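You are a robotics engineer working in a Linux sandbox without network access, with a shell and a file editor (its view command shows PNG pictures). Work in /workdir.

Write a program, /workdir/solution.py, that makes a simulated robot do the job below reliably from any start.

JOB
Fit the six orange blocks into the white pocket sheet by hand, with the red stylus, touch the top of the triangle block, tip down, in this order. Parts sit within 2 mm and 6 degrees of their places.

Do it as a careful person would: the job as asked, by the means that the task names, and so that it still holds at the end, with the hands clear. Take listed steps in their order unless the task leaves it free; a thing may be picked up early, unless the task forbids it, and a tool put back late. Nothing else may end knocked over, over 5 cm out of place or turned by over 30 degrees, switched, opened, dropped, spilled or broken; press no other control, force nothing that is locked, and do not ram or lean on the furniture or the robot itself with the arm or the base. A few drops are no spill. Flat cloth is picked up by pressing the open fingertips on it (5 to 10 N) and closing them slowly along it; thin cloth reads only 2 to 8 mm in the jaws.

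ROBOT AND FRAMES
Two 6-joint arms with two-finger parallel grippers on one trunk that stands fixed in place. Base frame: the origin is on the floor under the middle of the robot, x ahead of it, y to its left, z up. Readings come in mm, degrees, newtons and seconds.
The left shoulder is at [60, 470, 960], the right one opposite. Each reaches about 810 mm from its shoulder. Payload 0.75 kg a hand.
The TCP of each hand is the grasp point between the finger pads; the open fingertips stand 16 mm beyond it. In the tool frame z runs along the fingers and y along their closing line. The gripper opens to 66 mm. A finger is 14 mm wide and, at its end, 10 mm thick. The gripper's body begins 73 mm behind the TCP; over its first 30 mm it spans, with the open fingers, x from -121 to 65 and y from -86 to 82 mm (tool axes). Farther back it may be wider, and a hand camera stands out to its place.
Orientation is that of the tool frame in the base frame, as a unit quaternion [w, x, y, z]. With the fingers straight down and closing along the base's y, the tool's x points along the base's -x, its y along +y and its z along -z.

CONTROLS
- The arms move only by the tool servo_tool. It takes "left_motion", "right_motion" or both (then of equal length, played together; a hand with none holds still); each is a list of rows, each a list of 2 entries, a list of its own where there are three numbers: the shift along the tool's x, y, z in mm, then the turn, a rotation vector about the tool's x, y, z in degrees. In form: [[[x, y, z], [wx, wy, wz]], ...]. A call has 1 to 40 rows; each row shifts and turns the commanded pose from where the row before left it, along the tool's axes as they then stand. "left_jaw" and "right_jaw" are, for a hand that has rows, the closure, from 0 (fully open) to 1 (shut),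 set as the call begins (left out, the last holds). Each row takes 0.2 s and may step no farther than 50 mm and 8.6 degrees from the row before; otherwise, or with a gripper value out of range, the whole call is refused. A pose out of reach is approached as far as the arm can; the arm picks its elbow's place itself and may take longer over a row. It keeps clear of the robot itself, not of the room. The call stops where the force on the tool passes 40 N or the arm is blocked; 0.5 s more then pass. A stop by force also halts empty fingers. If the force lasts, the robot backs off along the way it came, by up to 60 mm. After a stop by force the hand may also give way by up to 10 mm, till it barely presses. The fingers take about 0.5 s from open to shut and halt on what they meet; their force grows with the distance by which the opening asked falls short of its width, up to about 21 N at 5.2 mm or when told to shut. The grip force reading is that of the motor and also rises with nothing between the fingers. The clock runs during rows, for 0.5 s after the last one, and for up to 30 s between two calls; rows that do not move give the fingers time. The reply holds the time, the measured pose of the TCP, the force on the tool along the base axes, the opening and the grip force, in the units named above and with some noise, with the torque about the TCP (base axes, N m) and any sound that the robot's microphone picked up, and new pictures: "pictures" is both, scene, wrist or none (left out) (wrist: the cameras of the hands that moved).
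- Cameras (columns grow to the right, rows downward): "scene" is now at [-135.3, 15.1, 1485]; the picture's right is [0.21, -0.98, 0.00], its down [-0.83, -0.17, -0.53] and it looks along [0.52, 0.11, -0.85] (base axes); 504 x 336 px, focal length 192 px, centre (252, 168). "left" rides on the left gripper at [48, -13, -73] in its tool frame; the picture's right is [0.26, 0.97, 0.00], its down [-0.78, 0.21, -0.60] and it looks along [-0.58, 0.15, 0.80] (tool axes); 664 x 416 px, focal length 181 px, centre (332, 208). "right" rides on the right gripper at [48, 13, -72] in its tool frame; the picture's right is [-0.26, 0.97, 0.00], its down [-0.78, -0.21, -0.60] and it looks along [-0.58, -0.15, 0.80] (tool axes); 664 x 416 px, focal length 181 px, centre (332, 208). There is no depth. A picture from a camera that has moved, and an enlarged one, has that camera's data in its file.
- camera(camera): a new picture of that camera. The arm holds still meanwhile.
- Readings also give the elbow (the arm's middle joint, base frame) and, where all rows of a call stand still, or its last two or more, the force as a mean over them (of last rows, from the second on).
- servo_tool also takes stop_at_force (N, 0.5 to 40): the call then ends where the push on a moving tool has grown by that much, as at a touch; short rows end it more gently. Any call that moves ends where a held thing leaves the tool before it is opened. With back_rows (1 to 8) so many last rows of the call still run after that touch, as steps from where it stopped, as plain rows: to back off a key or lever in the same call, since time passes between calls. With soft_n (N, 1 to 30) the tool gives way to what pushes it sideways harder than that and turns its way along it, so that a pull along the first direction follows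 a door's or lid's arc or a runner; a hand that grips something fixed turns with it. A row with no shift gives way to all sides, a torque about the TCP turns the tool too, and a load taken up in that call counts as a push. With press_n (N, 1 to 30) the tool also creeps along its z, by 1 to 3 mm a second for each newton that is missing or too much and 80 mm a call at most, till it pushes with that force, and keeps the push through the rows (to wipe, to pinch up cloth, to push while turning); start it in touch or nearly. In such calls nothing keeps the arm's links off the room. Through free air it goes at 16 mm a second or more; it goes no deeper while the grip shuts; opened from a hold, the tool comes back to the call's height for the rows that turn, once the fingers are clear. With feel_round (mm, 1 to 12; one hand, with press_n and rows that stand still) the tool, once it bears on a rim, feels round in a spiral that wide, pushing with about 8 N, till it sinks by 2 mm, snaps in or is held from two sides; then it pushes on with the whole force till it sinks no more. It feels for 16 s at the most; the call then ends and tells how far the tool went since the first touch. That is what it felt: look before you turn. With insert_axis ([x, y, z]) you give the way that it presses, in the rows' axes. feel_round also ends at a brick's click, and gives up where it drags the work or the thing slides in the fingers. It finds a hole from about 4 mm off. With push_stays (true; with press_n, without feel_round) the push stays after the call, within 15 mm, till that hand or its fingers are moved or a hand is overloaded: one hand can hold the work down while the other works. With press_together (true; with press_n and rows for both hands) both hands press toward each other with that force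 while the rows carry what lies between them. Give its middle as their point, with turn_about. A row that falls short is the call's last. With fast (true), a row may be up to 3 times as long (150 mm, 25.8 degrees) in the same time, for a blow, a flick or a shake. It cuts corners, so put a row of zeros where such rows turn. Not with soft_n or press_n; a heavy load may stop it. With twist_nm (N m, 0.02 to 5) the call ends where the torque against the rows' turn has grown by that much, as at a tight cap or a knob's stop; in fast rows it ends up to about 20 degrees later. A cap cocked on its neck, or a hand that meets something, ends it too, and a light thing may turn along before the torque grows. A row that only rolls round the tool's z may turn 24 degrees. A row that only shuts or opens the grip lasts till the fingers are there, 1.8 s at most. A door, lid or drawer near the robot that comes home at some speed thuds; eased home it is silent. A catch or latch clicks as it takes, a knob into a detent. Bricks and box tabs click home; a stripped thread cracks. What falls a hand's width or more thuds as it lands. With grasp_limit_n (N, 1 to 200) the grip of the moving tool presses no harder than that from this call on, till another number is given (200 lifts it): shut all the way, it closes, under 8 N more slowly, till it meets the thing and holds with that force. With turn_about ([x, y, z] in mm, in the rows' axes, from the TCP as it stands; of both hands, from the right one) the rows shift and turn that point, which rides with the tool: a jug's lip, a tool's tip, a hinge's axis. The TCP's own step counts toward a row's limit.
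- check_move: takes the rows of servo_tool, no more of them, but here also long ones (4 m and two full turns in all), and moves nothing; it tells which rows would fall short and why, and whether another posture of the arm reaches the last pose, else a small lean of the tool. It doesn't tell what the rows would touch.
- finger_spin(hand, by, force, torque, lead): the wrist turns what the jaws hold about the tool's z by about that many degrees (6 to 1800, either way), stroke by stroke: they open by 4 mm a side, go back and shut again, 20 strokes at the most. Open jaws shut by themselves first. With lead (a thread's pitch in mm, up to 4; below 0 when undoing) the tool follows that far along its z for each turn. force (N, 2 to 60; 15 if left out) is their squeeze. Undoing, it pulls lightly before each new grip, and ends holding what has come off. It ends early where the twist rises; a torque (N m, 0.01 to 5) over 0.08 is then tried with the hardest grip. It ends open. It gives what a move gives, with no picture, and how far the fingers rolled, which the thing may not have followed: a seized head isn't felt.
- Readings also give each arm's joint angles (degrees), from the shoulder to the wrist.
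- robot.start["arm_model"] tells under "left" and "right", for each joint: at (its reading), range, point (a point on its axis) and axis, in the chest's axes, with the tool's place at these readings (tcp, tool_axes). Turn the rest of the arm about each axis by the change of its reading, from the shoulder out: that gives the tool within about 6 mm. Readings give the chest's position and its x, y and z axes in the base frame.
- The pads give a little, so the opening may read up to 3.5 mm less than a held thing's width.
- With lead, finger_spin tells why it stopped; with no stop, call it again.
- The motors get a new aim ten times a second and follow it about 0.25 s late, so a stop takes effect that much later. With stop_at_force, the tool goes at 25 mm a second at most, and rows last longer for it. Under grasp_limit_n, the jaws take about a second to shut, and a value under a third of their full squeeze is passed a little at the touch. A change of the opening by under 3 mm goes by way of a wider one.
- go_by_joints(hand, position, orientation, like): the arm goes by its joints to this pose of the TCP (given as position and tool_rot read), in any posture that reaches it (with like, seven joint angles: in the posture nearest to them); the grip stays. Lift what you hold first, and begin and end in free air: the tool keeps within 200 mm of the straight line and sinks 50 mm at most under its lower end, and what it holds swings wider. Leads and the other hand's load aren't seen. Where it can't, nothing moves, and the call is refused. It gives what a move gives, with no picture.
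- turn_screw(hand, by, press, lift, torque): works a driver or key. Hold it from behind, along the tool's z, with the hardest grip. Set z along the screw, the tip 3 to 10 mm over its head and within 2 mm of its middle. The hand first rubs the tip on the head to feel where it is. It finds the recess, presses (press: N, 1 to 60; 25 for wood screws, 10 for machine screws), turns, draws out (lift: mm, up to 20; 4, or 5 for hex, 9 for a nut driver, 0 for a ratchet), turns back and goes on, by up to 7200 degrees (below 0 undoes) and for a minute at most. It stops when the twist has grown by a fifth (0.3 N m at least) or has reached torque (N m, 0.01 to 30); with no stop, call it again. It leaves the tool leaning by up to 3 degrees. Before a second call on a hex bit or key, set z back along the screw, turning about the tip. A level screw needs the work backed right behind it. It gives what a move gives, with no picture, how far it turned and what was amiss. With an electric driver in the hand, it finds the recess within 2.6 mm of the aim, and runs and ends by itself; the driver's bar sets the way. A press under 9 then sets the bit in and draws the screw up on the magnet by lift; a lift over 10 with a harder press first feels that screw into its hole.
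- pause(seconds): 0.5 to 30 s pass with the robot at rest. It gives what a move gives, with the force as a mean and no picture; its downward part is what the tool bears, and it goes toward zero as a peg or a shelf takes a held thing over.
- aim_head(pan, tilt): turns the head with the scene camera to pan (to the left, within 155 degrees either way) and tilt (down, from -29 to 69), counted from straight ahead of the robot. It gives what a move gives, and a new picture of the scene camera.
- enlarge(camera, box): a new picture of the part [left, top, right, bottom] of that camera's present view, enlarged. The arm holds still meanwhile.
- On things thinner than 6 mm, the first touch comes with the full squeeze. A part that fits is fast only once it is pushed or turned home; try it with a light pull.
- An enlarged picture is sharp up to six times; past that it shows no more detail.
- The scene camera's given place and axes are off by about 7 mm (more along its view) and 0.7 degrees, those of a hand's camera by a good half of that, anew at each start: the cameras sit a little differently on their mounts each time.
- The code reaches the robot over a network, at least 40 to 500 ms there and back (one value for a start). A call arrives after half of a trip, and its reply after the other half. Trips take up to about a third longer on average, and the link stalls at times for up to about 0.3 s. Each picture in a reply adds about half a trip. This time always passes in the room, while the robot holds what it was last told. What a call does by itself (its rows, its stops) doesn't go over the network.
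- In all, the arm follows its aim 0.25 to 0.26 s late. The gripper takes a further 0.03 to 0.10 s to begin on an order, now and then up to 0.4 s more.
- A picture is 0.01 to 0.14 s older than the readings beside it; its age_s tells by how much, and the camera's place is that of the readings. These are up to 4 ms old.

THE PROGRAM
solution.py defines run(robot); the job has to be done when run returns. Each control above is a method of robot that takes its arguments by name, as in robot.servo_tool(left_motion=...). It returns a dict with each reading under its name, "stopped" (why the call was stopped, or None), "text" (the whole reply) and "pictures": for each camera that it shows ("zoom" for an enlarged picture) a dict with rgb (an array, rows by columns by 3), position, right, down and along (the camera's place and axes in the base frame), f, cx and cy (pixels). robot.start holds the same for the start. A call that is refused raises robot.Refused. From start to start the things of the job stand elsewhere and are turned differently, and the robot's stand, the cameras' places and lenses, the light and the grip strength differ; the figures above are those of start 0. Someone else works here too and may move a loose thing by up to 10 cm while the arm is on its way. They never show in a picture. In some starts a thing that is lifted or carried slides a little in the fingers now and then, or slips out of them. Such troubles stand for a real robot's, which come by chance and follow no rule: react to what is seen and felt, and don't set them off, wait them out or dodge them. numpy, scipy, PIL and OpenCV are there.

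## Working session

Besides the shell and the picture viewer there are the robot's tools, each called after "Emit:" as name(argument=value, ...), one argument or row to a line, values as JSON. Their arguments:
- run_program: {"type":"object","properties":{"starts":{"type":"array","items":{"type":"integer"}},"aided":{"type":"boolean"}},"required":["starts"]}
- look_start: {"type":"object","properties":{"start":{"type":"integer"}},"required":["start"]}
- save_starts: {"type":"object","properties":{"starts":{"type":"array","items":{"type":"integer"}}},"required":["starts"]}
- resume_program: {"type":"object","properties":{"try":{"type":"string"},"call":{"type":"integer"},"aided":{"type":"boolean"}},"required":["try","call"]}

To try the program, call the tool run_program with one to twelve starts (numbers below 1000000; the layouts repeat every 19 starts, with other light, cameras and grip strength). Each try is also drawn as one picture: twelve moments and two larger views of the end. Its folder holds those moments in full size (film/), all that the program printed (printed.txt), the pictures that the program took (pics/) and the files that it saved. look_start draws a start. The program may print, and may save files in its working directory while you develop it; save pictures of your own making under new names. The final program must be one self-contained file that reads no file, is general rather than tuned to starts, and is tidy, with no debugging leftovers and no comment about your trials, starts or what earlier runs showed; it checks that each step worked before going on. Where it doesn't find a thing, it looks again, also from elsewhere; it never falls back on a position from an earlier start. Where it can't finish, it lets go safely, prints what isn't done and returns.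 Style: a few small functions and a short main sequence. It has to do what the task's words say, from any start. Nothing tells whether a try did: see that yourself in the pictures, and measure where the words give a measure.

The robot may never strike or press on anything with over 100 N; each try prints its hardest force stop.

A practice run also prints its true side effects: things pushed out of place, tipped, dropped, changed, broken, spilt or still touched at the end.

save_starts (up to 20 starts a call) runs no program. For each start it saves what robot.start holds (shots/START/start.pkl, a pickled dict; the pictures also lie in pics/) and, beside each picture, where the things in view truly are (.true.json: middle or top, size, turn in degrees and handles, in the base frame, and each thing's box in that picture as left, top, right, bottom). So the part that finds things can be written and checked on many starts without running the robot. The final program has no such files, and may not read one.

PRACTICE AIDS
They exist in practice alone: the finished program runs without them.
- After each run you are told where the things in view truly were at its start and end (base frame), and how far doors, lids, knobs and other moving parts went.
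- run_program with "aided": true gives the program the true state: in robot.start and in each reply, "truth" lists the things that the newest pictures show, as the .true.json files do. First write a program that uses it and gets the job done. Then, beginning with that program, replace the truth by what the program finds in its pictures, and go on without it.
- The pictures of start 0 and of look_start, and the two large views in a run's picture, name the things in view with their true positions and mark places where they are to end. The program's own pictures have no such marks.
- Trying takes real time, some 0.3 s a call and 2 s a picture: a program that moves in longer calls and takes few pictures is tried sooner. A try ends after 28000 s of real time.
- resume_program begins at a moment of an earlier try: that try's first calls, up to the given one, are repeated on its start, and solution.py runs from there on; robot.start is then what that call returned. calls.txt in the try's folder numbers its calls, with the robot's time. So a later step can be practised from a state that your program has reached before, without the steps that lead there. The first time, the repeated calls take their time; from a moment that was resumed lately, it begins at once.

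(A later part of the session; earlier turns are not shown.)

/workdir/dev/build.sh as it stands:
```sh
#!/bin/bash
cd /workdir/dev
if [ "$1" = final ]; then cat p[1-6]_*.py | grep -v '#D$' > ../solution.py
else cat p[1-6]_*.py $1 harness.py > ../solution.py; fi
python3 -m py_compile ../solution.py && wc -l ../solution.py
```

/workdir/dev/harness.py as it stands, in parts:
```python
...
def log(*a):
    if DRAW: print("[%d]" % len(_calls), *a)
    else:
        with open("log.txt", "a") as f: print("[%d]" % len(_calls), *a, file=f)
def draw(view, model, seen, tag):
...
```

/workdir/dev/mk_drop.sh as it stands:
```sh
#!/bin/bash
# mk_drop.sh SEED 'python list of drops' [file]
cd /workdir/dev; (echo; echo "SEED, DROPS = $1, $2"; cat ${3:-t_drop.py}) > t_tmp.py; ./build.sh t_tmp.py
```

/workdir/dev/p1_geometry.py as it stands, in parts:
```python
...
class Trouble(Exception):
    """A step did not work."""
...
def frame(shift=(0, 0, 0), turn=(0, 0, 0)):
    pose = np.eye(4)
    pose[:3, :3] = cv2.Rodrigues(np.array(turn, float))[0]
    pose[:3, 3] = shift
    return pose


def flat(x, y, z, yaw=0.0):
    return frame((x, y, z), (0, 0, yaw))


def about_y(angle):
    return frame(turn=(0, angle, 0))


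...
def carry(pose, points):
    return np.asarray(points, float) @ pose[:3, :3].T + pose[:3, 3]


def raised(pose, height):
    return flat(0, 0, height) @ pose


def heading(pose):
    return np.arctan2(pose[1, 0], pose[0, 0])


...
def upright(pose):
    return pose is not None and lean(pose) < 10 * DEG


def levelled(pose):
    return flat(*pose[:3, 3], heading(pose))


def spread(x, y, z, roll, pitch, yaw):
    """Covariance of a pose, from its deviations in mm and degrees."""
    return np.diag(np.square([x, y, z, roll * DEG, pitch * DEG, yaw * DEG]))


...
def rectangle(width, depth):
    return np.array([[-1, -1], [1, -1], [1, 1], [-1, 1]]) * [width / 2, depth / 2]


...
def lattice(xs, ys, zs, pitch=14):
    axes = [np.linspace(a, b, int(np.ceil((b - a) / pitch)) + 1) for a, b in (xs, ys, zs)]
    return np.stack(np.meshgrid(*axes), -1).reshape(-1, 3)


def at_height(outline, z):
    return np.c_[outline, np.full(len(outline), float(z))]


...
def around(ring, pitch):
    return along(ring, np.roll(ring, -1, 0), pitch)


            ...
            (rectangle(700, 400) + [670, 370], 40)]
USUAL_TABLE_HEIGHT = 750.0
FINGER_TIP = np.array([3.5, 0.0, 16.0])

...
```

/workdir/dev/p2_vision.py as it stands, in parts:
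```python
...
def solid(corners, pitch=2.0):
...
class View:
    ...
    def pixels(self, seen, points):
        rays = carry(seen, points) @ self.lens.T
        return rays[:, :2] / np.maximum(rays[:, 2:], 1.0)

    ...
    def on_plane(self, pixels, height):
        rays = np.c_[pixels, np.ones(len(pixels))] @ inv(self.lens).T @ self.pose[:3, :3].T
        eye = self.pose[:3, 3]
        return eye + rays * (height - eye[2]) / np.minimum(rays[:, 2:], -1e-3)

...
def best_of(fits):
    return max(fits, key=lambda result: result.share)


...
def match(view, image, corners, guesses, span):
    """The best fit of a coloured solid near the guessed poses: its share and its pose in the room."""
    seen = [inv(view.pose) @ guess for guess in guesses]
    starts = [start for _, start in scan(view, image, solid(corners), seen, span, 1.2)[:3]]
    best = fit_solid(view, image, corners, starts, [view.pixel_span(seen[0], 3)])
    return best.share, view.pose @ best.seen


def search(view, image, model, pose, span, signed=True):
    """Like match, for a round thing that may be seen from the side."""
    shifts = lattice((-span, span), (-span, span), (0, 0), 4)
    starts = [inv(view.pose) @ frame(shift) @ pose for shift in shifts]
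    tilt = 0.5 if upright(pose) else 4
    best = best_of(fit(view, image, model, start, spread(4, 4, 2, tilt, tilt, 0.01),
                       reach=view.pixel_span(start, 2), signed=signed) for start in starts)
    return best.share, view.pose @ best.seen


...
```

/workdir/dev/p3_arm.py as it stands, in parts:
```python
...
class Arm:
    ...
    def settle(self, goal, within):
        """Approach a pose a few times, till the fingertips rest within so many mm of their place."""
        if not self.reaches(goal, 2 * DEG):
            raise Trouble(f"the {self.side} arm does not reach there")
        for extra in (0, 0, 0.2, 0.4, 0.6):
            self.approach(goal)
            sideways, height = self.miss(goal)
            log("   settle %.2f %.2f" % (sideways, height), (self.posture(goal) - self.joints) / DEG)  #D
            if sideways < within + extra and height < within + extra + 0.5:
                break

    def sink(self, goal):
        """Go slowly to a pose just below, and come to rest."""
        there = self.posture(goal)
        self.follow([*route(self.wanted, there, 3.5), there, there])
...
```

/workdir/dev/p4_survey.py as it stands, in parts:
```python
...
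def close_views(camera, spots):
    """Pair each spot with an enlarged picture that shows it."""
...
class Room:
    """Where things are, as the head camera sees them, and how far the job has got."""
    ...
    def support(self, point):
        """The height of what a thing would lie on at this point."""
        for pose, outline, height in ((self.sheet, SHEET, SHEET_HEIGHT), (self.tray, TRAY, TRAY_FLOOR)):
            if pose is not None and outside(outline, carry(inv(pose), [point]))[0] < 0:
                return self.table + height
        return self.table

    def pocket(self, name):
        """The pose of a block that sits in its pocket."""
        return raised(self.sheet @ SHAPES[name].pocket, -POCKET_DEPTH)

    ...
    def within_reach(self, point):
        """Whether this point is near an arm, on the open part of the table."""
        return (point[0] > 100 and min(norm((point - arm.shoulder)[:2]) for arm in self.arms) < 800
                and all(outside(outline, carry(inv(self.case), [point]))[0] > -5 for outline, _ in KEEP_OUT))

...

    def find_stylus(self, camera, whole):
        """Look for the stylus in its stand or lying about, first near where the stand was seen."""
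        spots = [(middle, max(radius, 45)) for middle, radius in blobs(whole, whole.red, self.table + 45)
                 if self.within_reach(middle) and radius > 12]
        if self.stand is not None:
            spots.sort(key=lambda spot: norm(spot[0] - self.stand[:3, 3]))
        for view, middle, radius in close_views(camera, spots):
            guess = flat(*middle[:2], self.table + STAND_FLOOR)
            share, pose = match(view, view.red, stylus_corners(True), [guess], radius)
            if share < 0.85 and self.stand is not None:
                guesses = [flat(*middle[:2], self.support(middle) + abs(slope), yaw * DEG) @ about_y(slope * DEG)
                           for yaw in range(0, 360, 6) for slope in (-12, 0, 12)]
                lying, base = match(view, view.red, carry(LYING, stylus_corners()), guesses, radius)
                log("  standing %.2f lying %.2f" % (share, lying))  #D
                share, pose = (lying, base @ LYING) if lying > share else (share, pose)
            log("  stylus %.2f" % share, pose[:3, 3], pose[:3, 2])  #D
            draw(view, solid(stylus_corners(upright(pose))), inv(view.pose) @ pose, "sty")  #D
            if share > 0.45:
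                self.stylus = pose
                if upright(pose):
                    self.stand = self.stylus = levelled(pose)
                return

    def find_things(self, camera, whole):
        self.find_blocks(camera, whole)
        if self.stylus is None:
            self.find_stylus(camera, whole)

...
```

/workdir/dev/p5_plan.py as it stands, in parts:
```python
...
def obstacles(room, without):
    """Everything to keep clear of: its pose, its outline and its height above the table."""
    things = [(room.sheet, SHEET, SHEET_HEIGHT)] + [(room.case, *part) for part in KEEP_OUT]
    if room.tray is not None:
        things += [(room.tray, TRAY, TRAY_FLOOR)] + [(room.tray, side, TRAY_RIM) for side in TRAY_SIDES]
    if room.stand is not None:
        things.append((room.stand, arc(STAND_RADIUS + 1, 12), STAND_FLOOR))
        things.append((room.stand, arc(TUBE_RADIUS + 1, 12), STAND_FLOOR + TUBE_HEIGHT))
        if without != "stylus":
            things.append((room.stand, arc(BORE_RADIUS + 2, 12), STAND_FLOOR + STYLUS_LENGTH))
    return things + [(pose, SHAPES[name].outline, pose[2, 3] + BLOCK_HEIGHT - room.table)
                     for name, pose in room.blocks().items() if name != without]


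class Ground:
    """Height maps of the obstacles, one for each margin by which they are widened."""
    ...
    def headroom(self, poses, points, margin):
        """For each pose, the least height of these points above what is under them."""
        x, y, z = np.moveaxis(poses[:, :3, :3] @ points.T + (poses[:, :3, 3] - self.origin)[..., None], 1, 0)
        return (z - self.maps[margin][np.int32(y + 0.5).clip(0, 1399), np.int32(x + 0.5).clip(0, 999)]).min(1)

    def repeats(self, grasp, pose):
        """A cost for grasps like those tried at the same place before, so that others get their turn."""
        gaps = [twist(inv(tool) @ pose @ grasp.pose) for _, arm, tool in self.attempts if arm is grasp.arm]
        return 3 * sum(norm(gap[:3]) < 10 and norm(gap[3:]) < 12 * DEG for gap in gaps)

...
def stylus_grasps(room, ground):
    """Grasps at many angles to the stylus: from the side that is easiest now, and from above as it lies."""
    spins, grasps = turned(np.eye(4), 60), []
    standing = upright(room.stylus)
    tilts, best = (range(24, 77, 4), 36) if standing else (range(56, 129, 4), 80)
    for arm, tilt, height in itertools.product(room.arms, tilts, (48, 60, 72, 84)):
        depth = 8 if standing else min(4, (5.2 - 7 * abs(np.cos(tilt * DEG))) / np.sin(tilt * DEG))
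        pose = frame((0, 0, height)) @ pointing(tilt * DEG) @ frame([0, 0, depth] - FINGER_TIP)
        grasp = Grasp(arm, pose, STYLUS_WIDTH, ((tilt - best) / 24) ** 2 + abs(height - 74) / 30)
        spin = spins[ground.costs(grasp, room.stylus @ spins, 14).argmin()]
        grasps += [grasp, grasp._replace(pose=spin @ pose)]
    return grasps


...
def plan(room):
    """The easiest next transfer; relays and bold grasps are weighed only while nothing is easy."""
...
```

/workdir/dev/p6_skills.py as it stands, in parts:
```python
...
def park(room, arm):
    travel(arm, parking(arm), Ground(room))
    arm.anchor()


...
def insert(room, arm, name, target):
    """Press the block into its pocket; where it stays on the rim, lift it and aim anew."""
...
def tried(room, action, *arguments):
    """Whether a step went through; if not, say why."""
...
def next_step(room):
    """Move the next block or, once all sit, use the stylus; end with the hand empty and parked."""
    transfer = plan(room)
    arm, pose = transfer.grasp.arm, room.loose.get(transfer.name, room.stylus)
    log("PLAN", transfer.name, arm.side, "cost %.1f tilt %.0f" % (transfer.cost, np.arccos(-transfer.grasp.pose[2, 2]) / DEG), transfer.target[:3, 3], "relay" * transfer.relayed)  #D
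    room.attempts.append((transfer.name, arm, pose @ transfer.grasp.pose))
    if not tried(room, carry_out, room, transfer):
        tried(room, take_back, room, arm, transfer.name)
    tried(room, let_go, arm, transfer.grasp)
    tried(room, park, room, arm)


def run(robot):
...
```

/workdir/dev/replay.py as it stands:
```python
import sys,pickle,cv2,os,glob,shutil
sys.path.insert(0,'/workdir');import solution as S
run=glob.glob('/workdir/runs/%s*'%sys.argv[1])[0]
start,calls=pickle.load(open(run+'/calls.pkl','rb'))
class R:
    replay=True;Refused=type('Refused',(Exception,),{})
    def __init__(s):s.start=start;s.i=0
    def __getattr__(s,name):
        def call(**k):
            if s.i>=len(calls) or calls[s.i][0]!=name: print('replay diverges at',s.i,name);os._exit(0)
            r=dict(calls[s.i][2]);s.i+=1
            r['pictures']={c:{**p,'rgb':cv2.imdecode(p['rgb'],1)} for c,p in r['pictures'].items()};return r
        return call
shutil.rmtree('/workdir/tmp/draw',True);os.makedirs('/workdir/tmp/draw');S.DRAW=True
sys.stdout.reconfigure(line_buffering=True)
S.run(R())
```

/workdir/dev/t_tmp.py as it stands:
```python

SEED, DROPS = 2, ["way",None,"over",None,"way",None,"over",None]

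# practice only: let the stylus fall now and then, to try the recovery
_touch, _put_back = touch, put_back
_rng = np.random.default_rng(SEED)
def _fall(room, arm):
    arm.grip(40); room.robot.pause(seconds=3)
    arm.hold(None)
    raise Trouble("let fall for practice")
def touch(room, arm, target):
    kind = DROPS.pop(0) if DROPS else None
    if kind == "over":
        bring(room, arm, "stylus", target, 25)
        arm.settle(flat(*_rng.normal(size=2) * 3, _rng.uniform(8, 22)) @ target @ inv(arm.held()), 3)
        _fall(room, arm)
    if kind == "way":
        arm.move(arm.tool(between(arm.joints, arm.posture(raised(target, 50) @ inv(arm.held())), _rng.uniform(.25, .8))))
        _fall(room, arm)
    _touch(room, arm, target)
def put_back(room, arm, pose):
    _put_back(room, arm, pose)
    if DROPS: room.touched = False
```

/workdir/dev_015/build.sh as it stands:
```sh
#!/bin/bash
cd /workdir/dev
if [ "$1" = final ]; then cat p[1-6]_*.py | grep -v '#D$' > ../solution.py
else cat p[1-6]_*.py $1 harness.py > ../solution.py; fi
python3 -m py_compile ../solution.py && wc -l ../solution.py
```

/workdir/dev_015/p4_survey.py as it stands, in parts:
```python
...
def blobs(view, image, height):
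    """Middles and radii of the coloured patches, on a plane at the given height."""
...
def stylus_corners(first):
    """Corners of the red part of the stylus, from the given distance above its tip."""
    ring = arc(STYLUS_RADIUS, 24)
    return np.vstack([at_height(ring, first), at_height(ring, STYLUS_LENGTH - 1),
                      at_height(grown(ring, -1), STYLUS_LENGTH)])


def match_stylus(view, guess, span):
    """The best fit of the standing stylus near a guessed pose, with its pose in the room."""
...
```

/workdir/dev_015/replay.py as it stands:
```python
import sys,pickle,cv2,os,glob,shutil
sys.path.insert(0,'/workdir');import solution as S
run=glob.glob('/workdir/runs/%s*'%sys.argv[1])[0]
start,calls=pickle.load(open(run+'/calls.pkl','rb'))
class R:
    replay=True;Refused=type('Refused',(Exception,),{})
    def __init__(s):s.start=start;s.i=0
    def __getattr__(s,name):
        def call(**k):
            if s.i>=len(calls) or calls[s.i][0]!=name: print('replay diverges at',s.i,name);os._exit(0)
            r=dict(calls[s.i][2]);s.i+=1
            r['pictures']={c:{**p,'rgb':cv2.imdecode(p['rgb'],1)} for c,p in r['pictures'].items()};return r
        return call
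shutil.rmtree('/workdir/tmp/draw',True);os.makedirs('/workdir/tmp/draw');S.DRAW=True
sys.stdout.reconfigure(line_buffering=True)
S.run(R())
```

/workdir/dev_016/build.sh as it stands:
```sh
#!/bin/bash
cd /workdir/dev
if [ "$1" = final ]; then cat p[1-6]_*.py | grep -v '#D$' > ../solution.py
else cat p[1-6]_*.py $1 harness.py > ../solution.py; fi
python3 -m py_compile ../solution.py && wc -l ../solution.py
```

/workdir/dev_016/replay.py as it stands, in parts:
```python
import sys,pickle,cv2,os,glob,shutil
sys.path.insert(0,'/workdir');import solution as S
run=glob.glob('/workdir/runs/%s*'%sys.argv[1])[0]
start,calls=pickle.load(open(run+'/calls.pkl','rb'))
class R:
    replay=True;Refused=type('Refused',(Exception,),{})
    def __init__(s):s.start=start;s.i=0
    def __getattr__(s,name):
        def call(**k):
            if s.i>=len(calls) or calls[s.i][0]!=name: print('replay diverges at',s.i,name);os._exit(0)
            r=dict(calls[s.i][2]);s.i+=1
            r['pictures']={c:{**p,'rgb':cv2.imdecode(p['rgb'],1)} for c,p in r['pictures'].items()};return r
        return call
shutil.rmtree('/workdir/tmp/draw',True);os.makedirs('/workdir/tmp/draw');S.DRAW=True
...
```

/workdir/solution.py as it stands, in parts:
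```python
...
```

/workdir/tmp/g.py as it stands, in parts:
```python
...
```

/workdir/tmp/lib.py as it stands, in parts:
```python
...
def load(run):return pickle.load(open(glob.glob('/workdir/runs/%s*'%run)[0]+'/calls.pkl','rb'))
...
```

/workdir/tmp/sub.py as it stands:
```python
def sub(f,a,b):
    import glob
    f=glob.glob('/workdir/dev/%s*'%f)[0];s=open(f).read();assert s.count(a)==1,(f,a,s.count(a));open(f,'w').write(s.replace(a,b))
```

```bash
cd /workdir && dev/build.sh >/dev/null && python3 - <<'E'
import pickle,numpy as np,cv2,json,glob
np.set_printoptions(precision=1,suppress=True,linewidth=200)
s,c=pickle.load(open('runs/022_start11/calls.pkl','rb'))
ims=[]
for n in (368,373,379,385):
    p=list(c[n-1][2]['pictures'].values())[0];im=cv2.imdecode(p['rgb'],1)[...,::-1]
    im=np.uint8(255*(im/255.)**.5);im=np.ascontiguousarray(im)
    Rm=np.c_[p['right'],p['down'],p['along']]
    for (x,z),col in (((152,833),(0,0,255)),((132,880),(0,255,0)),((114,920),(255,0,0))):
        P=np.array([[x,y,z] for y in range(-500,500,25)],float);q=(P-p['position'])@Rm
        for u in q[q[:,2]>5]:
            cv2.circle(im,(int(u[0]/u[2]*p['f']+p['cx']),int(u[1]/u[2]*p['f']+p['cy'])),1,col,-1)
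    ims.append(cv2.resize(im,(600,380)))
cv2.imwrite('tmp/a.png',np.vstack([np.hstack(ims[:2]),np.hstack(ims[2:])]))
for k in range(19):
    xs={}
    for f in glob.glob('shots/%d/pics/*.true.json'%k):
        d=json.load(open(f));d=d if isinstance(d,list) else d.get('things',d)
        for t in (d if isinstance(d,list) else d.values()):
            if t['name'].endswith('block') or t['name']=='pocket sheet':xs[t['name']]=t.get('middle')
    print(k,xs.get('pocket sheet',[0])[0],min(v[0] for n,v in xs.items()),end=' | ')
E
```

```text
Traceback (most recent call last):
  File "<stdin>", line 21, in <module>
TypeError: 'NoneType' object is not subscriptable
```

View /workdir/tmp/a.png

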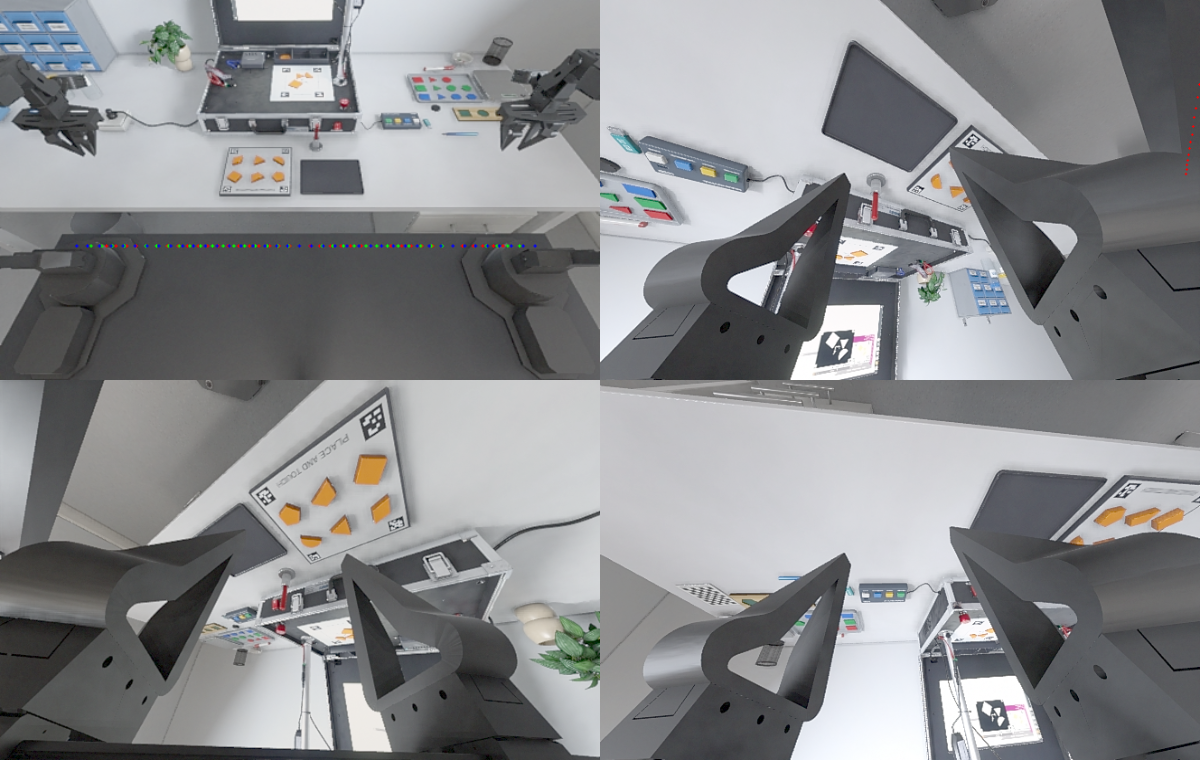

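```bash
cd /workdir && python3 - <<'E'
import json,glob
for k in range(19):
    xs={}
    for f in glob.glob('shots/%d/pics/*.true.json'%k):
        d=json.load(open(f));d=d if isinstance(d,list) else d.get('things',d)
        for t in (d if isinstance(d,list) else d.values()):
            if t['name'].endswith('block') or t['name']=='pocket sheet':xs[t['name']]=t.get('middle') or t.get('top') or [v for kk,v in t.items() if 'middle' in kk or 'top' in kk][0]
    print(k,xs.get('pocket sheet',[0])[0],min(v[0] for n,v in xs.items()),end=' | ')
E
cat tmp/t2.py; cat tmp/lib.py
```

```text
0 750.0 750.0 | 1 750.0 750.0 | 2 750.0 750.0 | 3 750.0 750.0 | 4 750.0 750.0 | 5 750.0 750.0 | 6 750.0 750.0 | 7 750.0 750.0 | 8 750.0 750.0 | 9 750.0 750.0 | 10 750.0 750.0 | 11 750.0 750.0 | 12 750.0 750.0 | 13 750.0 750.0 | 14 750.0 750.0 | 15 750.0 750.0 | 16 750.0 750.0 | 17 750.0 750.0 | 18 750.0 750.0 | import pickle,time,json,sys
exec(''.join(open(f'dev/{n}.py').read() for n in('p1_geometry','p2_vision','p3_arm','p4_survey','p5_plan')))
np.set_printoptions(precision=1,suppress=True,linewidth=200)
def truth(s):
    T={}
    for c in ['scene','left','right']:
        for t in json.load(open(f'shots/{s}/pics/000_{c}.true.json'))['things']:T[t['name']]=t
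    return T
def mkroom(s):
    class Rb:
        start=pickle.load(open(f'shots/{s}/start.pkl','rb'))
        def aim_head(s,**k):return dict(pictures=dict(scene=s.start['pictures']['scene']))
    T=truth(s);rb=Rb();arms=[Arm(rb,h) for h in('left','right')];room=Room(rb,arms)
    room.case=room.sheet=flat(*T['pocket sheet']['centre'][:2],762,-np.pi/2)
    t=T.get('block tray',dict(centre=[307,-82],yaw=-88));room.tray=flat(*t['centre'][:2],750,t['yaw']*DEG)
    room.stand=flat(*T.get('red stylus',T.get('stylus stand'))['centre'][:2],758)
    room.loose={n:flat(*T[n+' block']['centre'][:2],T[n+' block']['foot_top_z'][0],T[n+' block']['yaw']*DEG) for n in SHAPES}
    return room
if __name__=='__main__':
  for s in map(int,sys.argv[1:]):
    room=mkroom(s);t0=time.time();out=[]
    for it in range(14):
        p=plan_blocks(room)
        if not p:break
        direct=norm((p.target-room.pocket(p.name))[:3,3])<1
        out.append('%s:%s%d%s(%.0f)'%(p.name[:3],p.grasp.arm.side[0],round(np.arccos(-p.grasp.pose[2,2])/DEG),'' if direct else '>relay',p.cost))
        if direct:room.seated.add(p.name);del room.loose[p.name]
        else:room.loose[p.name]=p.target
    p=plan_stylus(room);out.append('STY %s%d(%.0f)'%(p.grasp.arm.side[0],round(np.arccos(-p.grasp.pose[2,2])/DEG),p.cost)+"s%.0f"%(lean(p.target)/DEG) if p else 'NOSTY')
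    print(s,' '.join(out),'LEFT' if room.loose else '',*room.loose,'%.0fs'%(time.time()-t0),flush=True)
import sys,pickle,cv2,glob,numpy as np,functools
sys.path.insert(0,'/workdir');import solution as S;from solution import *
@functools.lru_cache(3)
def load(run):return pickle.load(open(glob.glob('/workdir/runs/%s*'%run)[0]+'/calls.pkl','rb'))
def pic(run,n):
    p=dict(list(load(run)[1][n-1][2]['pictures'].values())[0]);p['rgb']=cv2.imdecode(p['rgb'],1);return p
```

```bash
cd /workdir/tmp && python3 - <<'E'
from sub import sub
sub('p1', '''USUAL_TABLE_HEIGHT = 750.0
''', '''# The plate that the arms stand on: outline and top, in the base frame.
ROBOT_PLATE, ROBOT_PLATE_TOP = rectangle(370, 1400), 835.0
USUAL_TABLE_HEIGHT = 750.0
''')
sub('p5', '''    things = [(room.sheet, SHEET, SHEET_HEIGHT)] + [(room.case, *part) for part in KEEP_OUT]
''', '''    things = [(np.eye(4), ROBOT_PLATE, ROBOT_PLATE_TOP - room.table), (room.sheet, SHEET, SHEET_HEIGHT)]
    things += [(room.case, *part) for part in KEEP_OUT]
''')
s=open('/workdir/dev/p4_survey.py').read()
a=s.index('    def find_stylus(');b=s.index('    def find_things(')
s=s[:a]+'''    def match_stylus(self, view, middle, radius):
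        """The share and pose of the stylus on this line of sight; once it was seen, it may also lie."""
        best = match(view, view.red, stylus_corners(True), [flat(*middle[:2], self.table + STAND_FLOOR)], radius)
        if best[0] < 0.85 and self.stand is not None:
            low = view.on_plane(view.pixels(inv(view.pose), [middle]), self.table + 10)[0]
            guesses = [flat(*low[:2], self.support(low) + abs(slope), yaw * DEG) @ about_y(slope * DEG)
                       for yaw in range(0, 360, 6) for slope in (-12, 0, 12)]
            share, base = match(view, view.red, carry(LYING, stylus_corners()), guesses, radius)
            log("  standing %.2f lying %.2f" % (best[0], share))  #D
            best = max(best, (share, base @ LYING), key=lambda found: found[0])
        log("  stylus %.2f" % best[0], best[1][:3, 3], best[1][:3, 2])  #D
        draw(view, solid(stylus_corners(upright(best[1]))), inv(view.pose) @ best[1], "sty")  #D
        return best

    def find_stylus(self, camera, whole):
        """Look for the stylus where its stand was seen, and at all that is red."""
        spots = [] if self.stand is None else [(raised(self.stand, 67)[:3, 3], 45)]
        spots += [(middle, max(radius, 45)) for middle, radius in blobs(whole, whole.red, self.table + 75)
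                  if self.within_reach(middle) and radius > 12]
        best = 0.45
        for spot in close_views(camera, spots):
            share, pose = self.match_stylus(*spot)
            if share > best:
                best, self.stylus = share, pose
            if share > 0.7 and upright(pose):
                break
        if upright(self.stylus):
            self.stand = self.stylus = levelled(self.stylus)

'''+s[b:]
open('/workdir/dev/p4_survey.py','w').write(s)
sub('p3', '''            if sideways < within + extra and height < within + extra + 0.5:
                break
''', '''            if sideways < within + extra and height < within + extra + 0.5:
                return
        if max(sideways, height) > within + 5:
            self.anchor()
            raise Trouble(f"the {self.side} arm does not get to its place")
''')
sub('p6', '''    tried(room, let_go, arm, transfer.grasp)
    tried(room, park, room, arm)
''', '''    tried(room, let_go, arm, transfer.grasp)
    if not tried(room, park, room, arm):
        park(room, arm)
''')
E
cat > t2.py <<'E'
import pickle,time,json,sys
sys.path.insert(0,'/workdir');import solution as S;from solution import *
S.log=lambda *a:None
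def anchor(self):self.wanted=self.aim=self.joints
Arm.anchor=anchor
def truth(s):
    T={}
    for c in ['scene','left','right']:
        for t in json.load(open(f'/workdir/shots/{s}/pics/000_{c}.true.json'))['things']:T[t['name']]=t
    return T
def mkroom(s):
    class Rb:
        start=pickle.load(open(f'/workdir/shots/{s}/start.pkl','rb'))
    T=truth(s);rb=Rb();arms=[Arm(rb,h) for h in('left','right')];room=Room(rb,arms)
    room.case=room.sheet=flat(*T['pocket sheet']['centre'][:2],762,-np.pi/2)
    t=T.get('block tray',dict(centre=[307,-82],yaw=-88));room.tray=flat(*t['centre'][:2],750,t['yaw']*DEG)
    room.stylus=room.stand=flat(*T.get('red stylus',T.get('stylus stand'))['centre'][:2],758)
    room.loose={n:flat(*T[n+' block']['centre'][:2],T[n+' block']['foot_top_z'][0],T[n+' block']['yaw']*DEG) for n in SHAPES}
    return room
def play(room):
    out=[]
    for it in range(16):
        try:p=plan(room)
        except Trouble:out.append('STUCK '+' '.join(room.loose));break
        out.append('%s:%s%d%s(%.0f)'%(p.name[:3],p.grasp.arm.side[0],round(np.arccos(-p.grasp.pose[2,2])/DEG),'>' if p.relayed else '',p.cost))
        room.attempts.append((p.name,p.grasp.arm,room.loose.get(p.name,room.stylus)@p.grasp.pose))
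        if p.name=='stylus':
            if not p.relayed:break
            room.stylus=p.target
        elif p.relayed:room.loose[p.name]=p.target
        else:room.seated.add(p.name);del room.loose[p.name]
    return out
if __name__=='__main__':
  for s in map(int,sys.argv[1:]):
    room=mkroom(s);t0=time.time();mn=min(p[0,3] for p in room.loose.values())
    print(s,'sx %d min %d'%(room.sheet[0,3],mn),' '.join(play(room)),'%.0fs'%(time.time()-t0),flush=True)
E
cd /workdir && dev/build.sh && (python3 tmp/t2.py 0 1 2 3 4 5 6 7 8 9 > tmp/o1.txt & python3 tmp/t2.py 10 11 12 13 14 15 16 17 18 > tmp/o2.txt; wait; cat tmp/o1.txt tmp/o2.txt)
```

```text
1405 ../solution.py
0 sx 455 min 382 dia:l8(1) pen:l8(1) sem:l16(3) tri:l24(5) tra:r0>(5) tra:l0(1) squ:r8>(6) squ:l0(0) sty:l36(1) 19s
1 sx 455 min 322 dia:l0(0) sem:l0(1) pen:l16(2) tri:r0>(6) tri:l8(1) tra:r0>(6) tra:l8(1) squ:r8>(7) squ:l8(1) sty:l48(2) 19s
2 sx 455 min 324 pen:r8(1) sem:r24(5) tra:r24(5) dia:r8>(6) dia:l0(0) tri:r8>(6) tri:l0(0) squ:r16>(7) squ:l0(0) sty:r40(1) 15s
3 sx 405 min 274 pen:r16(2) sem:r24(5) dia:l24(5) tri:r0>(5) tri:l8(1) squ:r0>(5) squ:l8(1) tra:r8>(6) tra:l8(1) sty:l36(1) 17s
4 sx 355 min 228 pen:r0(0) tra:r16(2) tri:r24(5) dia:r0>(5) dia:l0(0) squ:r8>(5) squ:l0(0) sem:r8(15) sty:r28(1) 15s
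5 sx 455 min 364 sem:l0(1) pen:l16(2) dia:l16(4) tri:r0>(5) tri:l8(1) squ:r0>(5) squ:l8(1) tra:r32>(13) tra:l0(1) sty:l48(2) 14s
6 sx 455 min 338 sem:l8(2) pen:l16(4) tri:r0>(5) tri:l8(1) squ:r0>(5) squ:l8(1) dia:r0>(6) dia:l8(1) tra:r0>(6) tra:l8(2) sty:r52(4) 18s
7 sx 405 min 273 pen:l0(0) tri:l0(0) sem:l0(1) dia:l8(1) squ:l16(3) tra:r0>(5) tra:l0(0) sty:l36(1) 10s
8 sx 305 min 249 pen:l0(0) sem:l0(0) dia:l0(1) squ:l0(1) tri:r0>(5) tri:l0(0) tra:r0>(5) tra:l0(0) sty:l32(1) 14s
9 sx 455 min 340 pen:l16(3) sem:l8(3) tri:r0>(5) tri:l8(1) squ:r0>(6) squ:l8(1) dia:r8>(6) dia:l8(1) tra:r27>(22) tra:l0(1) sty:l44(1) 20s
10 sx 355 min 253 pen:l0(0) sem:l0(0) squ:l8(2) tri:r0>(5) tri:l0(0) dia:r0>(5) dia:l0(0) tra:r0>(5) tra:l0(0) sty:l36(1) 27s
11 sx 455 min 329 sem:l0(1) pen:l16(3) dia:l24(5) tri:r0>(5) tri:l8(1) squ:r0>(5) squ:l8(1) tra:r8>(6) tra:l8(2) sty:l48(2) 18s
12 sx 455 min 325 dia:l0(1) sem:l0(1) pen:l8(1) tri:l24(5) squ:r8>(5) squ:l0(0) tra:r0>(6) tra:l0(1) sty:l36(1) 14s
13 sx 355 min 240 pen:r8(1) dia:l8(2) squ:l16(4) tra:r24(6) tri:r8>(5) tri:l0(0) sem:l0(13) sty:l36(1) 14s
14 sx 455 min 332 pen:r0(0) sem:r16(5) tri:r24(6) squ:r0>(5) squ:l0(0) tra:r8>(6) tra:l0(0) dia:r16>(7) dia:l0(0) sty:r32(1) 13s
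15 sx 455 min 320 sem:l0(1) dia:l8(1) pen:l8(1) tri:r0>(5) tri:l0(1) tra:r8>(6) tra:l8(1) squ:r8>(7) squ:l0(0) sty:l40(1) 14s
16 sx 355 min 222 pen:l0(0) dia:l0(0) squ:l24(5) sem:l24(6) tri:r0>(5) tri:l0(0) tra:r8>(5) tra:l0(0) sty:l36(1) 14s
17 sx 505 min 380 tri:r0>(7) tri:l16(2) pen:l24(7) dia:r8>(8) dia:l16(3) squ:r8>(8) squ:l16(5) tra:r32>(13) tra:l0(0) sem:l24(17) sty:r44(10) 27s
18 sx 505 min 439 pen:r16(3) squ:r16>(7) squ:l0(0) dia:r16>(8) dia:l0(0) tra:r16>(8) tra:l0(1) sem:r32(9) tri:r16>(9) tri:l8(2) sty:r52(3) 20s
```

```bash
cd /workdir/tmp && python3 - <<'E'
from sub import sub
sub('p1','rectangle(370, 1400), 835.0','rectangle(358, 1400), 833.0')
E
cd /workdir && dev/build.sh && (python3 tmp/t2.py 4 16 > tmp/o1.txt & python3 tmp/t2.py 13 8 > tmp/o2.txt; wait; cat tmp/o1.txt tmp/o2.txt)
cat > tmp/t6.py <<'E'
# lying stylus: how often is there a plan?
from t2 import *
rng=np.random.default_rng(int(sys.argv[1]))
for s in map(int,sys.argv[2:]):
  for k in range(4):
    room=mkroom(s);room.loose={};room.seated=set(SHAPES)
    while True:
        a=rng.uniform();p=room.stand[:3,3]*a+(1-a)*room.pocket('triangle')[:3,3]+np.r_[rng.normal(size=2)*45,0]
        base=flat(*p[:2],room.support(p),rng.uniform(0,6.28))
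        g=Ground(room,'stylus')
        if g.headroom(base[None],around(at_height(rectangle(100,12),0),4)[0],0.5)[0]>-2:break
    room.stylus=base@LYING;t0=time.time()
    print(s,(inv(room.sheet)@base)[:2,3].round(),'%.0f'%(heading(base)/DEG),' '.join(play(room)),'%.0fs'%(time.time()-t0),flush=True)
E
cd tmp; (python3 t6.py 1 14 17 2 4 > o1.txt & python3 t6.py 2 18 3 10 6 > o2.txt; wait; cat o1.txt o2.txt)
```

```text
1405 ../solution.py
4 sx 355 min 228 pen:r0(0) tra:r16(2) sem:r8(3) tri:r24(5) dia:r0>(5) dia:l0(0) squ:r8>(5) squ:l0(0) sty:r28(1) 10s
16 sx 355 min 222 pen:l0(0) dia:l0(0) sem:l16(3) squ:l24(5) tri:r0>(5) tri:l0(0) tra:r8>(5) tra:l0(0) sty:l36(1) 12s
13 sx 355 min 240 pen:r8(1) dia:l8(2) squ:l16(4) tra:r24(6) tri:r8>(5) tri:l0(0) sem:l0(13) sty:l36(1) 12s
8 sx 305 min 249 pen:l0(0) sem:l0(0) dia:l0(1) squ:l0(1) tri:r0>(5) tri:l0(0) tra:r0>(5) tra:l0(0) sty:l32(1) 12s
14 [104.  52.] 163 sty:r72(6) 4s
14 [129.  78.] -7 sty:r112>(17) sty:r80(1) 6s
14 [247.  20.] 100 sty:r80(2) 2s
14 [ 94. 100.] -118 sty:r80(3) 1s
17 [101.  99.] -68 STUCK  3s
17 [168. 118.] 135 STUCK  3s
17 [-4. -8.] 106 sty:l76(6) 4s
17 [283.  91.] -135 sty:r72(8) 4s
2 [ 61. 130.] -87 STUCK  4s
2 [93. 93.] -70 STUCK  4s
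2 [ 28. 101.] -75 STUCK  4s
2 [100.  55.] 56 sty:r108>(13) sty:r80(1) 6s
4 [75. 61.] 99 STUCK  5s
4 [267. 110.] 48 STUCK  5s
4 [124. 105.] 30 STUCK  5s
4 [25. 46.] -137 STUCK  7s
18 [207.  87.] 67 STUCK  3s
18 [61. 72.] -81 STUCK  4s
18 [-23.  97.] -110 STUCK  3s
18 [-24.  95.] 164 STUCK  4s
3 [37. 38.] 7 sty:l92(3) 1s
3 [37. 78.] -90 STUCK  4s
3 [101.  93.] -13 sty:l112>(10) sty:r76(2) 8s
3 [91. 48.] 40 sty:l92(7) 5s
10 [51. 92.] 115 sty:l68(4) 1s
10 [124. 108.] 55 STUCK  5s
10 [ 86. 103.] -18 sty:l108>(9) sty:r80(2) 8s
10 [153.  86.] 27 sty:r108>(10) sty:r80(1) 8s
6 [107.  90.] 65 STUCK  4s
6 [ 74. 104.] 61 STUCK  4s
6 [207.  15.] 79 sty:l64(7) 6s
6 [74. 88.] -64 STUCK  5s
```

```bash
cd /workdir && dev/mk_drop.sh 5 '["over",None,"way",None,"over",None]' && grep -n "PLAN stylus" runs/021_start7/log.txt runs/021_start10/log.txt runs/022_start12/log.txt runs/022_start16/log.txt | cut -c1-90
```

```text
1428 ../solution.py
runs/021_start7/log.txt:231:[248] PLAN stylus left cost 0.7 tilt 36 [441.06 194.87 766.53]
runs/021_start10/log.txt:240:[259] PLAN stylus left cost 0.6 tilt 36 [384.57 143.01 778.79
runs/022_start12/log.txt:228:[244] PLAN stylus left cost 0.6 tilt 32 [484.72 195.4  775.98
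runs/022_start16/log.txt:276:[287] PLAN stylus left cost 0.7 tilt 36 [394.23 192.85 767.92
```

Emit:
resume_program(
  try="017_start14",
  call=333,
)

```text
start 14: the program ran to its end; ended at 691 s after 63 calls; force stops 0; side effects: none; picture: runs/024_start14/film.png
truly, at the start (base frame, mm): square block middle [465.0, -195.0, 763.0], turned -84.0 degrees; triangle block middle [409.0, -221.0, 763.0], turned -83.0 degrees; semicircle block middle [332.0, -100.0, 759.0], turned 91.0 degrees; pentagon block middle [436.0, -129.0, 763.0], turned 33.0 degrees; diamond block middle [334.0, -185.0, 759.0], turned 96.0 degrees; trapezoid block middle [547.0, -306.0, 759.0], turned -171.0 degrees; red stylus middle [563.0, -204.0, 808.0], turned -88.0 degrees; pocket sheet middle [455.0, 45.0, 756.0], turned -90.0 degrees; carrying handle middle [619.0, 15.0, 789.0], turned to -0.0 degrees (shut 0.0, open 90.0); left latch lever middle [621.0, 175.0, 822.0], turned to -0.0 degrees (shut 0.0, open 110.0); block tray middle [430.0, -195.0, 754.0], turned -90.0 degrees; left latch loop middle [621.0, 175.0, 809.0], turned to 0.0 degrees (shut 0.0, open 170.0); right latch lever middle [621.0, -145.0, 822.0], turned to -0.0 degrees (shut 0.0, open 110.0); power switch middle [623.0, -223.0, 805.0], turned to 12.0 degrees (shut -12.0, open 12.0); stylus stand middle [563.0, -204.0, 772.0], turned -88.0 degrees; stop button rim middle [689.0, -246.0, 854.0], turned to -0.0 degrees (shut 0.0, open 50.0)
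truly, at the end (base frame, mm): square block middle [418.0, 114.0, 765.0], turned 147.0 degrees; triangle block middle [485.0, 47.0, 765.0], turned 54.0 degrees; semicircle block middle [491.0, -26.0, 765.0], turned -128.0 degrees; pentagon block middle [415.0, -25.0, 765.0], turned 73.0 degrees; diamond block middle [489.0, 115.0, 765.0], turned 142.0 degrees; trapezoid block middle [418.0, 45.0, 765.0], turned -62.0 degrees; red stylus middle [591.0, 13.0, 761.0], turned 166.0 degrees; block tray middle [425.0, -196.0, 754.0], turned -88.0 degrees
truly, parts that move: carrying handle turns from 0 (shut) to 90 (open) degrees: -0 at the start, -0 to -0 on the way, -0 at the end; left latch lever turns from 0 (shut) to 110 (open) degrees: -0 at the start, -0 to -0 on the way, -0 at the end; left latch loop turns from 0 (shut) to 170 (open) degrees: 0 at the start, 0 to 0 on the way, 0 at the end; right latch lever turns from 0 (shut) to 110 (open) degrees: -0 at the start, -0 to -0 on the way, -0 at the end; power switch turns from -12 (shut) to 12 (open) degrees: 12 at the start, 12 to 12 on the way, 12 at the end; stop button rim turns from 0 (shut) to 50 (open) degrees: -0 at the start, -0 to -0 on the way, -0 at the end; right latch loop turns from 0 (shut) to 170 (open) degrees: 0 at the start, 0 to 0 on the way, 0 at the end; emergency stop button slides from 0 (shut) to 4 (open) mm: -0 at the start, -0 to -0 on the way, -0 at the end
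Trouble: let fall for practice
Stopped: nothing that is left can be seen and reached
Not done: touch the triangle block, put the stylus into its stand
real time 161 s, calls 59, pictures 25
```

```bash
cd /workdir/tmp && tail -12 ../runs/024_start14/log.txt | grep -v sits | cut -c1-140; python3 - <<'E'
import pickle
s,c=pickle.load(open('/workdir/runs/024_start14/calls.pkl','rb'))
print([(i+1,x[0][:3]) for i,x in enumerate(c) if x[2]['pictures']][-8:])
E
```

```text
[50]   stylus 0.29 [ 598.03 -215.24  780.08] [ 0.95 -0.25 -0.21]
[50]   standing 0.22 lying 0.28
[50]   stylus 0.28 [ 737.5  -252.59  759.53] [-0.94  0.26  0.21]
[51]   standing 0.13 lying 0.88
[51]   stylus 0.88 [630.85  56.54 762.61] [-0.72 -0.68  0.16]
[51] survey: sheet [455.32  43.73 766.14] -90.13 seated ['diamond', 'pentagon', 'semicircle', 'square', 'trapezoid', 'triangle'] loose []
[51] LOOKOUT [595.03  22.52 770.38]
[54]   calib left share 1.00 [1. 1. 1.] [-0.34 -0.68  0.28] [0.15 0.12 0.02]
[56]   standing 0.00 lying 0.00
[56]   stylus 0.00 [ 554.88 -199.67  762.14] [ 0. -0.  1.]
[57]   standing 0.00 lying 0.91
[57]   stylus 0.91 [550.1   -9.9  785.64] [ 0.78  0.57 -0.27]
[(48, 'aim'), (49, 'enl'), (50, 'enl'), (51, 'enl'), (54, 'enl'), (55, 'cam'), (56, 'enl'), (57, 'enl')]
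```

```bash
cd /workdir/tmp && python3 g.py 024_start14 2 600 51 57
```

```text
(no output)
```

View /workdir/tmp/a.png

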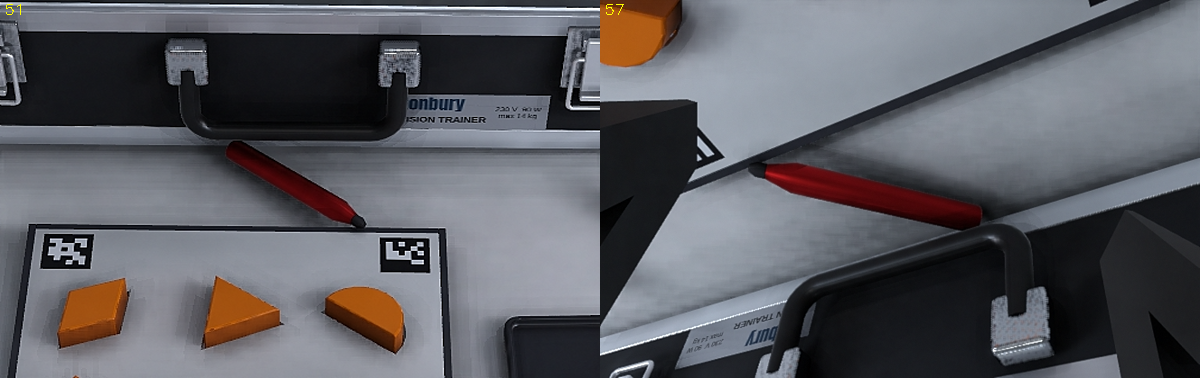

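```bash
cd /workdir/tmp && python3 - <<'E'
from sub import sub
sub('p5','''    def repeats(self, grasp, pose):''','''    def resting(self, stylus):
        """The pose of a stylus that lies at about this one, as low as the ground lets it."""
        x, y, _ = stylus[:3, 2]
        base = flat(*carry(stylus, [0, 0, STYLUS_LENGTH / 2]), np.arctan2(y, x))
        poses = np.array([base @ about_y(slope * DEG) @ LYING for slope in range(-20, 21)])
        heights = self.headroom(poses, lattice((0, 0), (0, 0), (0, STYLUS_LENGTH), 2), 0.5)
        return raised(poses[heights.argmax()], STYLUS_WIDTH / 2 - heights.max())

    def repeats(self, grasp, pose):''')
sub('p5','''    tilts, best = (range(24, 77, 4), 36) if standing else (range(56, 129, 4), 80)
    for arm, tilt, height in itertools.product(room.arms, tilts, (48, 60, 72, 84)):''','''    tilts, best = (range(24, 77, 4), 36) if standing else (range(36, 145, 6), 72)
    for arm, tilt, height in itertools.product(room.arms, tilts, range(48 if standing else 24, 85, 12)):''')
s=open('/workdir/dev/p4_survey.py').read()
a=s.index('    def match_stylus(');b=s.index('    def find_stylus(')
s=s[:a]+'''    def match_lying(self, view, middle, radius):
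        """The share and pose of a stylus that lies on this line of sight, either way round."""
        low = view.on_plane(view.pixels(inv(view.pose), [middle]), self.table + 10)[0]
        guesses = [flat(*low[:2], self.support(low), yaw * DEG) for yaw in range(0, 360, 6)]
        _, base = match(view, view.red, carry(LYING, stylus_corners()), guesses, radius)
        ground, found = Ground(self, "stylus"), []
        for pose in (base @ LYING, base @ flat(0, 0, 0, np.pi) @ LYING):
            for span in (8, 4):
                share, pose = search(view, view.red, solid(stylus_corners()), ground.resting(pose), span, 0.5)
            log("  lying %.2f" % share, pose[:3, 3], pose[:3, 2])  #D
            found.append((share, pose))
        return max(found, key=lambda result: result[0])

'''+s[b:]
open('/workdir/dev/p4_survey.py','w').write(s)
sub('p4','''        for spot in close_views(camera, spots):
            share, pose = self.match_stylus(*spot)
            if share > best:
''','''        for view, middle, radius in close_views(camera, spots):
            guess = flat(*middle[:2], self.table + STAND_FLOOR)
            found = [match(view, view.red, stylus_corners(True), [guess], radius)]
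            if 0 < found[0][0] < 0.85 and self.stand is not None:
                found.append(self.match_lying(view, middle, radius))
            share, pose = max(found, key=lambda result: result[0])
            log("  stylus %.2f" % share, pose[:3, 3], pose[:3, 2])  #D
            draw(view, solid(stylus_corners(upright(pose))), inv(view.pose) @ pose, "sty")  #D
            if share > best:
''')
sub('p4','if 0 < found[0][0] < 0.85','if found[0][0] < 0.85')
sub('p2','''def search(view, image, model, pose, span, signed=True):''','''def search(view, image, model, pose, span, tilt, signed=True):''')
sub('p2','''    tilt = 0.5 if upright(pose) else 4
''','')
sub('p2','''spread(4, 4, 2, tilt, tilt, 0.01),''','''spread(4, 4, 2, tilt, tilt, 0.01),''')
E
grep -n "search(" ../dev/p*.py; sed -n '/^def search/,/^def enlarged/p' ../dev/p2_vision.py
```

```text
../dev/p2_vision.py:226:def search(view, image, model, pose, span, tilt, signed=True):
../dev/p4_survey.py:149:                share, pose = search(view, view.red, solid(stylus_corners()), ground.resting(pose), span, 0.5)
../dev/p6_skills.py:72:    share, found = search(view, view.light, stand_model, pose, span, signed=False)
../dev/p6_skills.py:81:    share, found = search(view, view.red, solid(stylus_corners(upright(pose))), pose, span)
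def search(view, image, model, pose, span, tilt, signed=True):
    """Like match, for a round thing that may be seen from the side."""
    shifts = lattice((-span, span), (-span, span), (0, 0), 4)
    starts = [inv(view.pose) @ frame(shift) @ pose for shift in shifts]
    best = best_of(fit(view, image, model, start, spread(4, 4, 2, tilt, tilt, 0.01),
                       reach=view.pixel_span(start, 2), signed=signed) for start in starts)
    return best.share, view.pose @ best.seen


def enlarged(robot, camera, pose, points):
```

```bash
cd /workdir/tmp && python3 - <<'E'
from sub import sub
sub('p2','''def search(view, image, model, pose, span, tilt, signed=True):''','''def search(view, image, model, pose, span, signed=True):''')
sub('p2','''    best = best_of(fit(view, image, model, start, spread(4, 4, 2, tilt, tilt, 0.01),''','''    tilt = 0.5 if upright(pose) else 4
    best = best_of(fit(view, image, model, start, spread(4, 4, 2, tilt, tilt, 0.01),''')
sub('p4','ground.resting(pose), span, 0.5)','ground.resting(pose), span)')
sub('p4','found.append((share, pose))','found.append((share, ground.resting(pose)))')
sub('p6','''    log("PLAN",''','''    log("  from", pose[:3, 3], pose[:3, 2], transfer.grasp.pose[:3, 3])  #D
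    log("PLAN",''')
E
cd /workdir; dev/mk_drop.sh 5 '["over",None,"way",None,"over",None]'; time python3 dev/replay.py 024_start14 | grep -v sits | tail -16 | cut -c1-150
```

```text
1442 ../solution.py
Trouble: let fall for practice
[49] sheet share 1.00
[49]   tray 1.65 [ 427.35 -196.06  754.14]
[50]   lying 0.13 [ 590.4  -224.93  852.6 ] [ 0.91 -0.25  0.34]
[50]   lying 0.08 [ 682.32 -234.12  886.51] [-0.91  0.19 -0.36]
[50]   stylus 0.21 [ 578.92 -212.39  761.33] [-0.  0.  1.]
[50]   lying 0.17 [ 606.69 -230.46  858.77] [ 0.91 -0.23  0.34]
[50]   lying 0.13 [ 694.07 -252.47  892.92] [-0.91  0.23 -0.34]
[50]   stylus 0.22 [ 624.12 -220.95  762.12] [0. 0. 1.]
[51]   lying 0.00 [549.09 -35.44 824.61] [0.66 0.67 0.34]
[51]   lying 0.00 [614.67  31.86 858.81] [-0.66 -0.67 -0.34]
[51]   stylus 0.13 [520.21  38.87 762.23] [ 0. -0.  1.]
[51] survey: sheet [455.32  43.73 766.14] -90.13 seated ['diamond', 'pentagon', 'semicircle', 'square', 'trapezoid', 'triangle'] loose []
[51] LOOKOUT [ 400.   -100.    754.14]
[53] LAG [ 45.96  28.63 -19.75   0.15 -23.94  -1.04] [  0.88  -7.03 102.85   0.09  86.13  -2.46]
replay diverges at 53 go_by_joints
real	0m15.363s
user	0m15.241s
sys	0m0.319s
```

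```bash
cd /workdir/tmp && python3 - <<'E'
from sub import sub
sub('p5','''    def __init__(self, room, without=None):''','''    def __init__(self, room, without=None, tallest=255):''')
sub('p5','''        for pose, outline, height in sorted(obstacles(room, without), key=lambda thing: thing[2]):
''','''        things = [thing for thing in obstacles(room, without) if thing[2] <= tallest]
        for pose, outline, height in sorted(things, key=lambda thing: thing[2]):
''')
sub('p4','Ground(self, "stylus"), []','Ground(self, tallest=35), []')
E
cd /workdir; dev/mk_drop.sh 5 '["over",None,"way",None,"over",None]'; time python3 dev/replay.py 024_start14 | grep -v sits | tail -14 | cut -c1-150
```

```text
1443 ../solution.py
[51]   lying 0.71 [638.35  60.16 759.26] [-0.66 -0.75  0.02]
[51]   stylus 0.86 [569.82 -22.06 760.39] [0.7  0.71 0.  ]
[51] survey: sheet [455.32  43.73 766.14] -90.13 seated ['diamond', 'pentagon', 'semicircle', 'square', 'trapezoid', 'triangle'] loose []
[51] LOOKOUT [604.85  13.61 760.39]
[54]   calib left share 1.00 [1. 1. 1.] [-0.34 -0.68  0.28] [0.15 0.12 0.02]
[56]   lying 0.00 [ 612.39 -433.35  760.39] [0.81 0.59 0.  ]
[56]   lying 0.00 [ 693.3  -374.57  760.39] [-0.81 -0.59  0.  ]
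[56]   stylus 0.00 [ 554.88 -199.67  762.14] [ 0. -0.  1.]
[57]   lying 0.91 [563.04 -27.26 762.14] [ 0.66  0.75 -0.05]
[57]   lying 0.81 [631.97  52.84 758.76] [-0.65 -0.76  0.02]
[57]   stylus 0.91 [563.   -27.31 760.39] [0.67 0.75 0.  ]
Stopped: nothing that is left can be seen and reached
Not done: touch the triangle block, put the stylus into its stand
real time 24 s, calls 59, pictures 25
real	0m24.893s
user	0m24.807s
sys	0m0.412s
```

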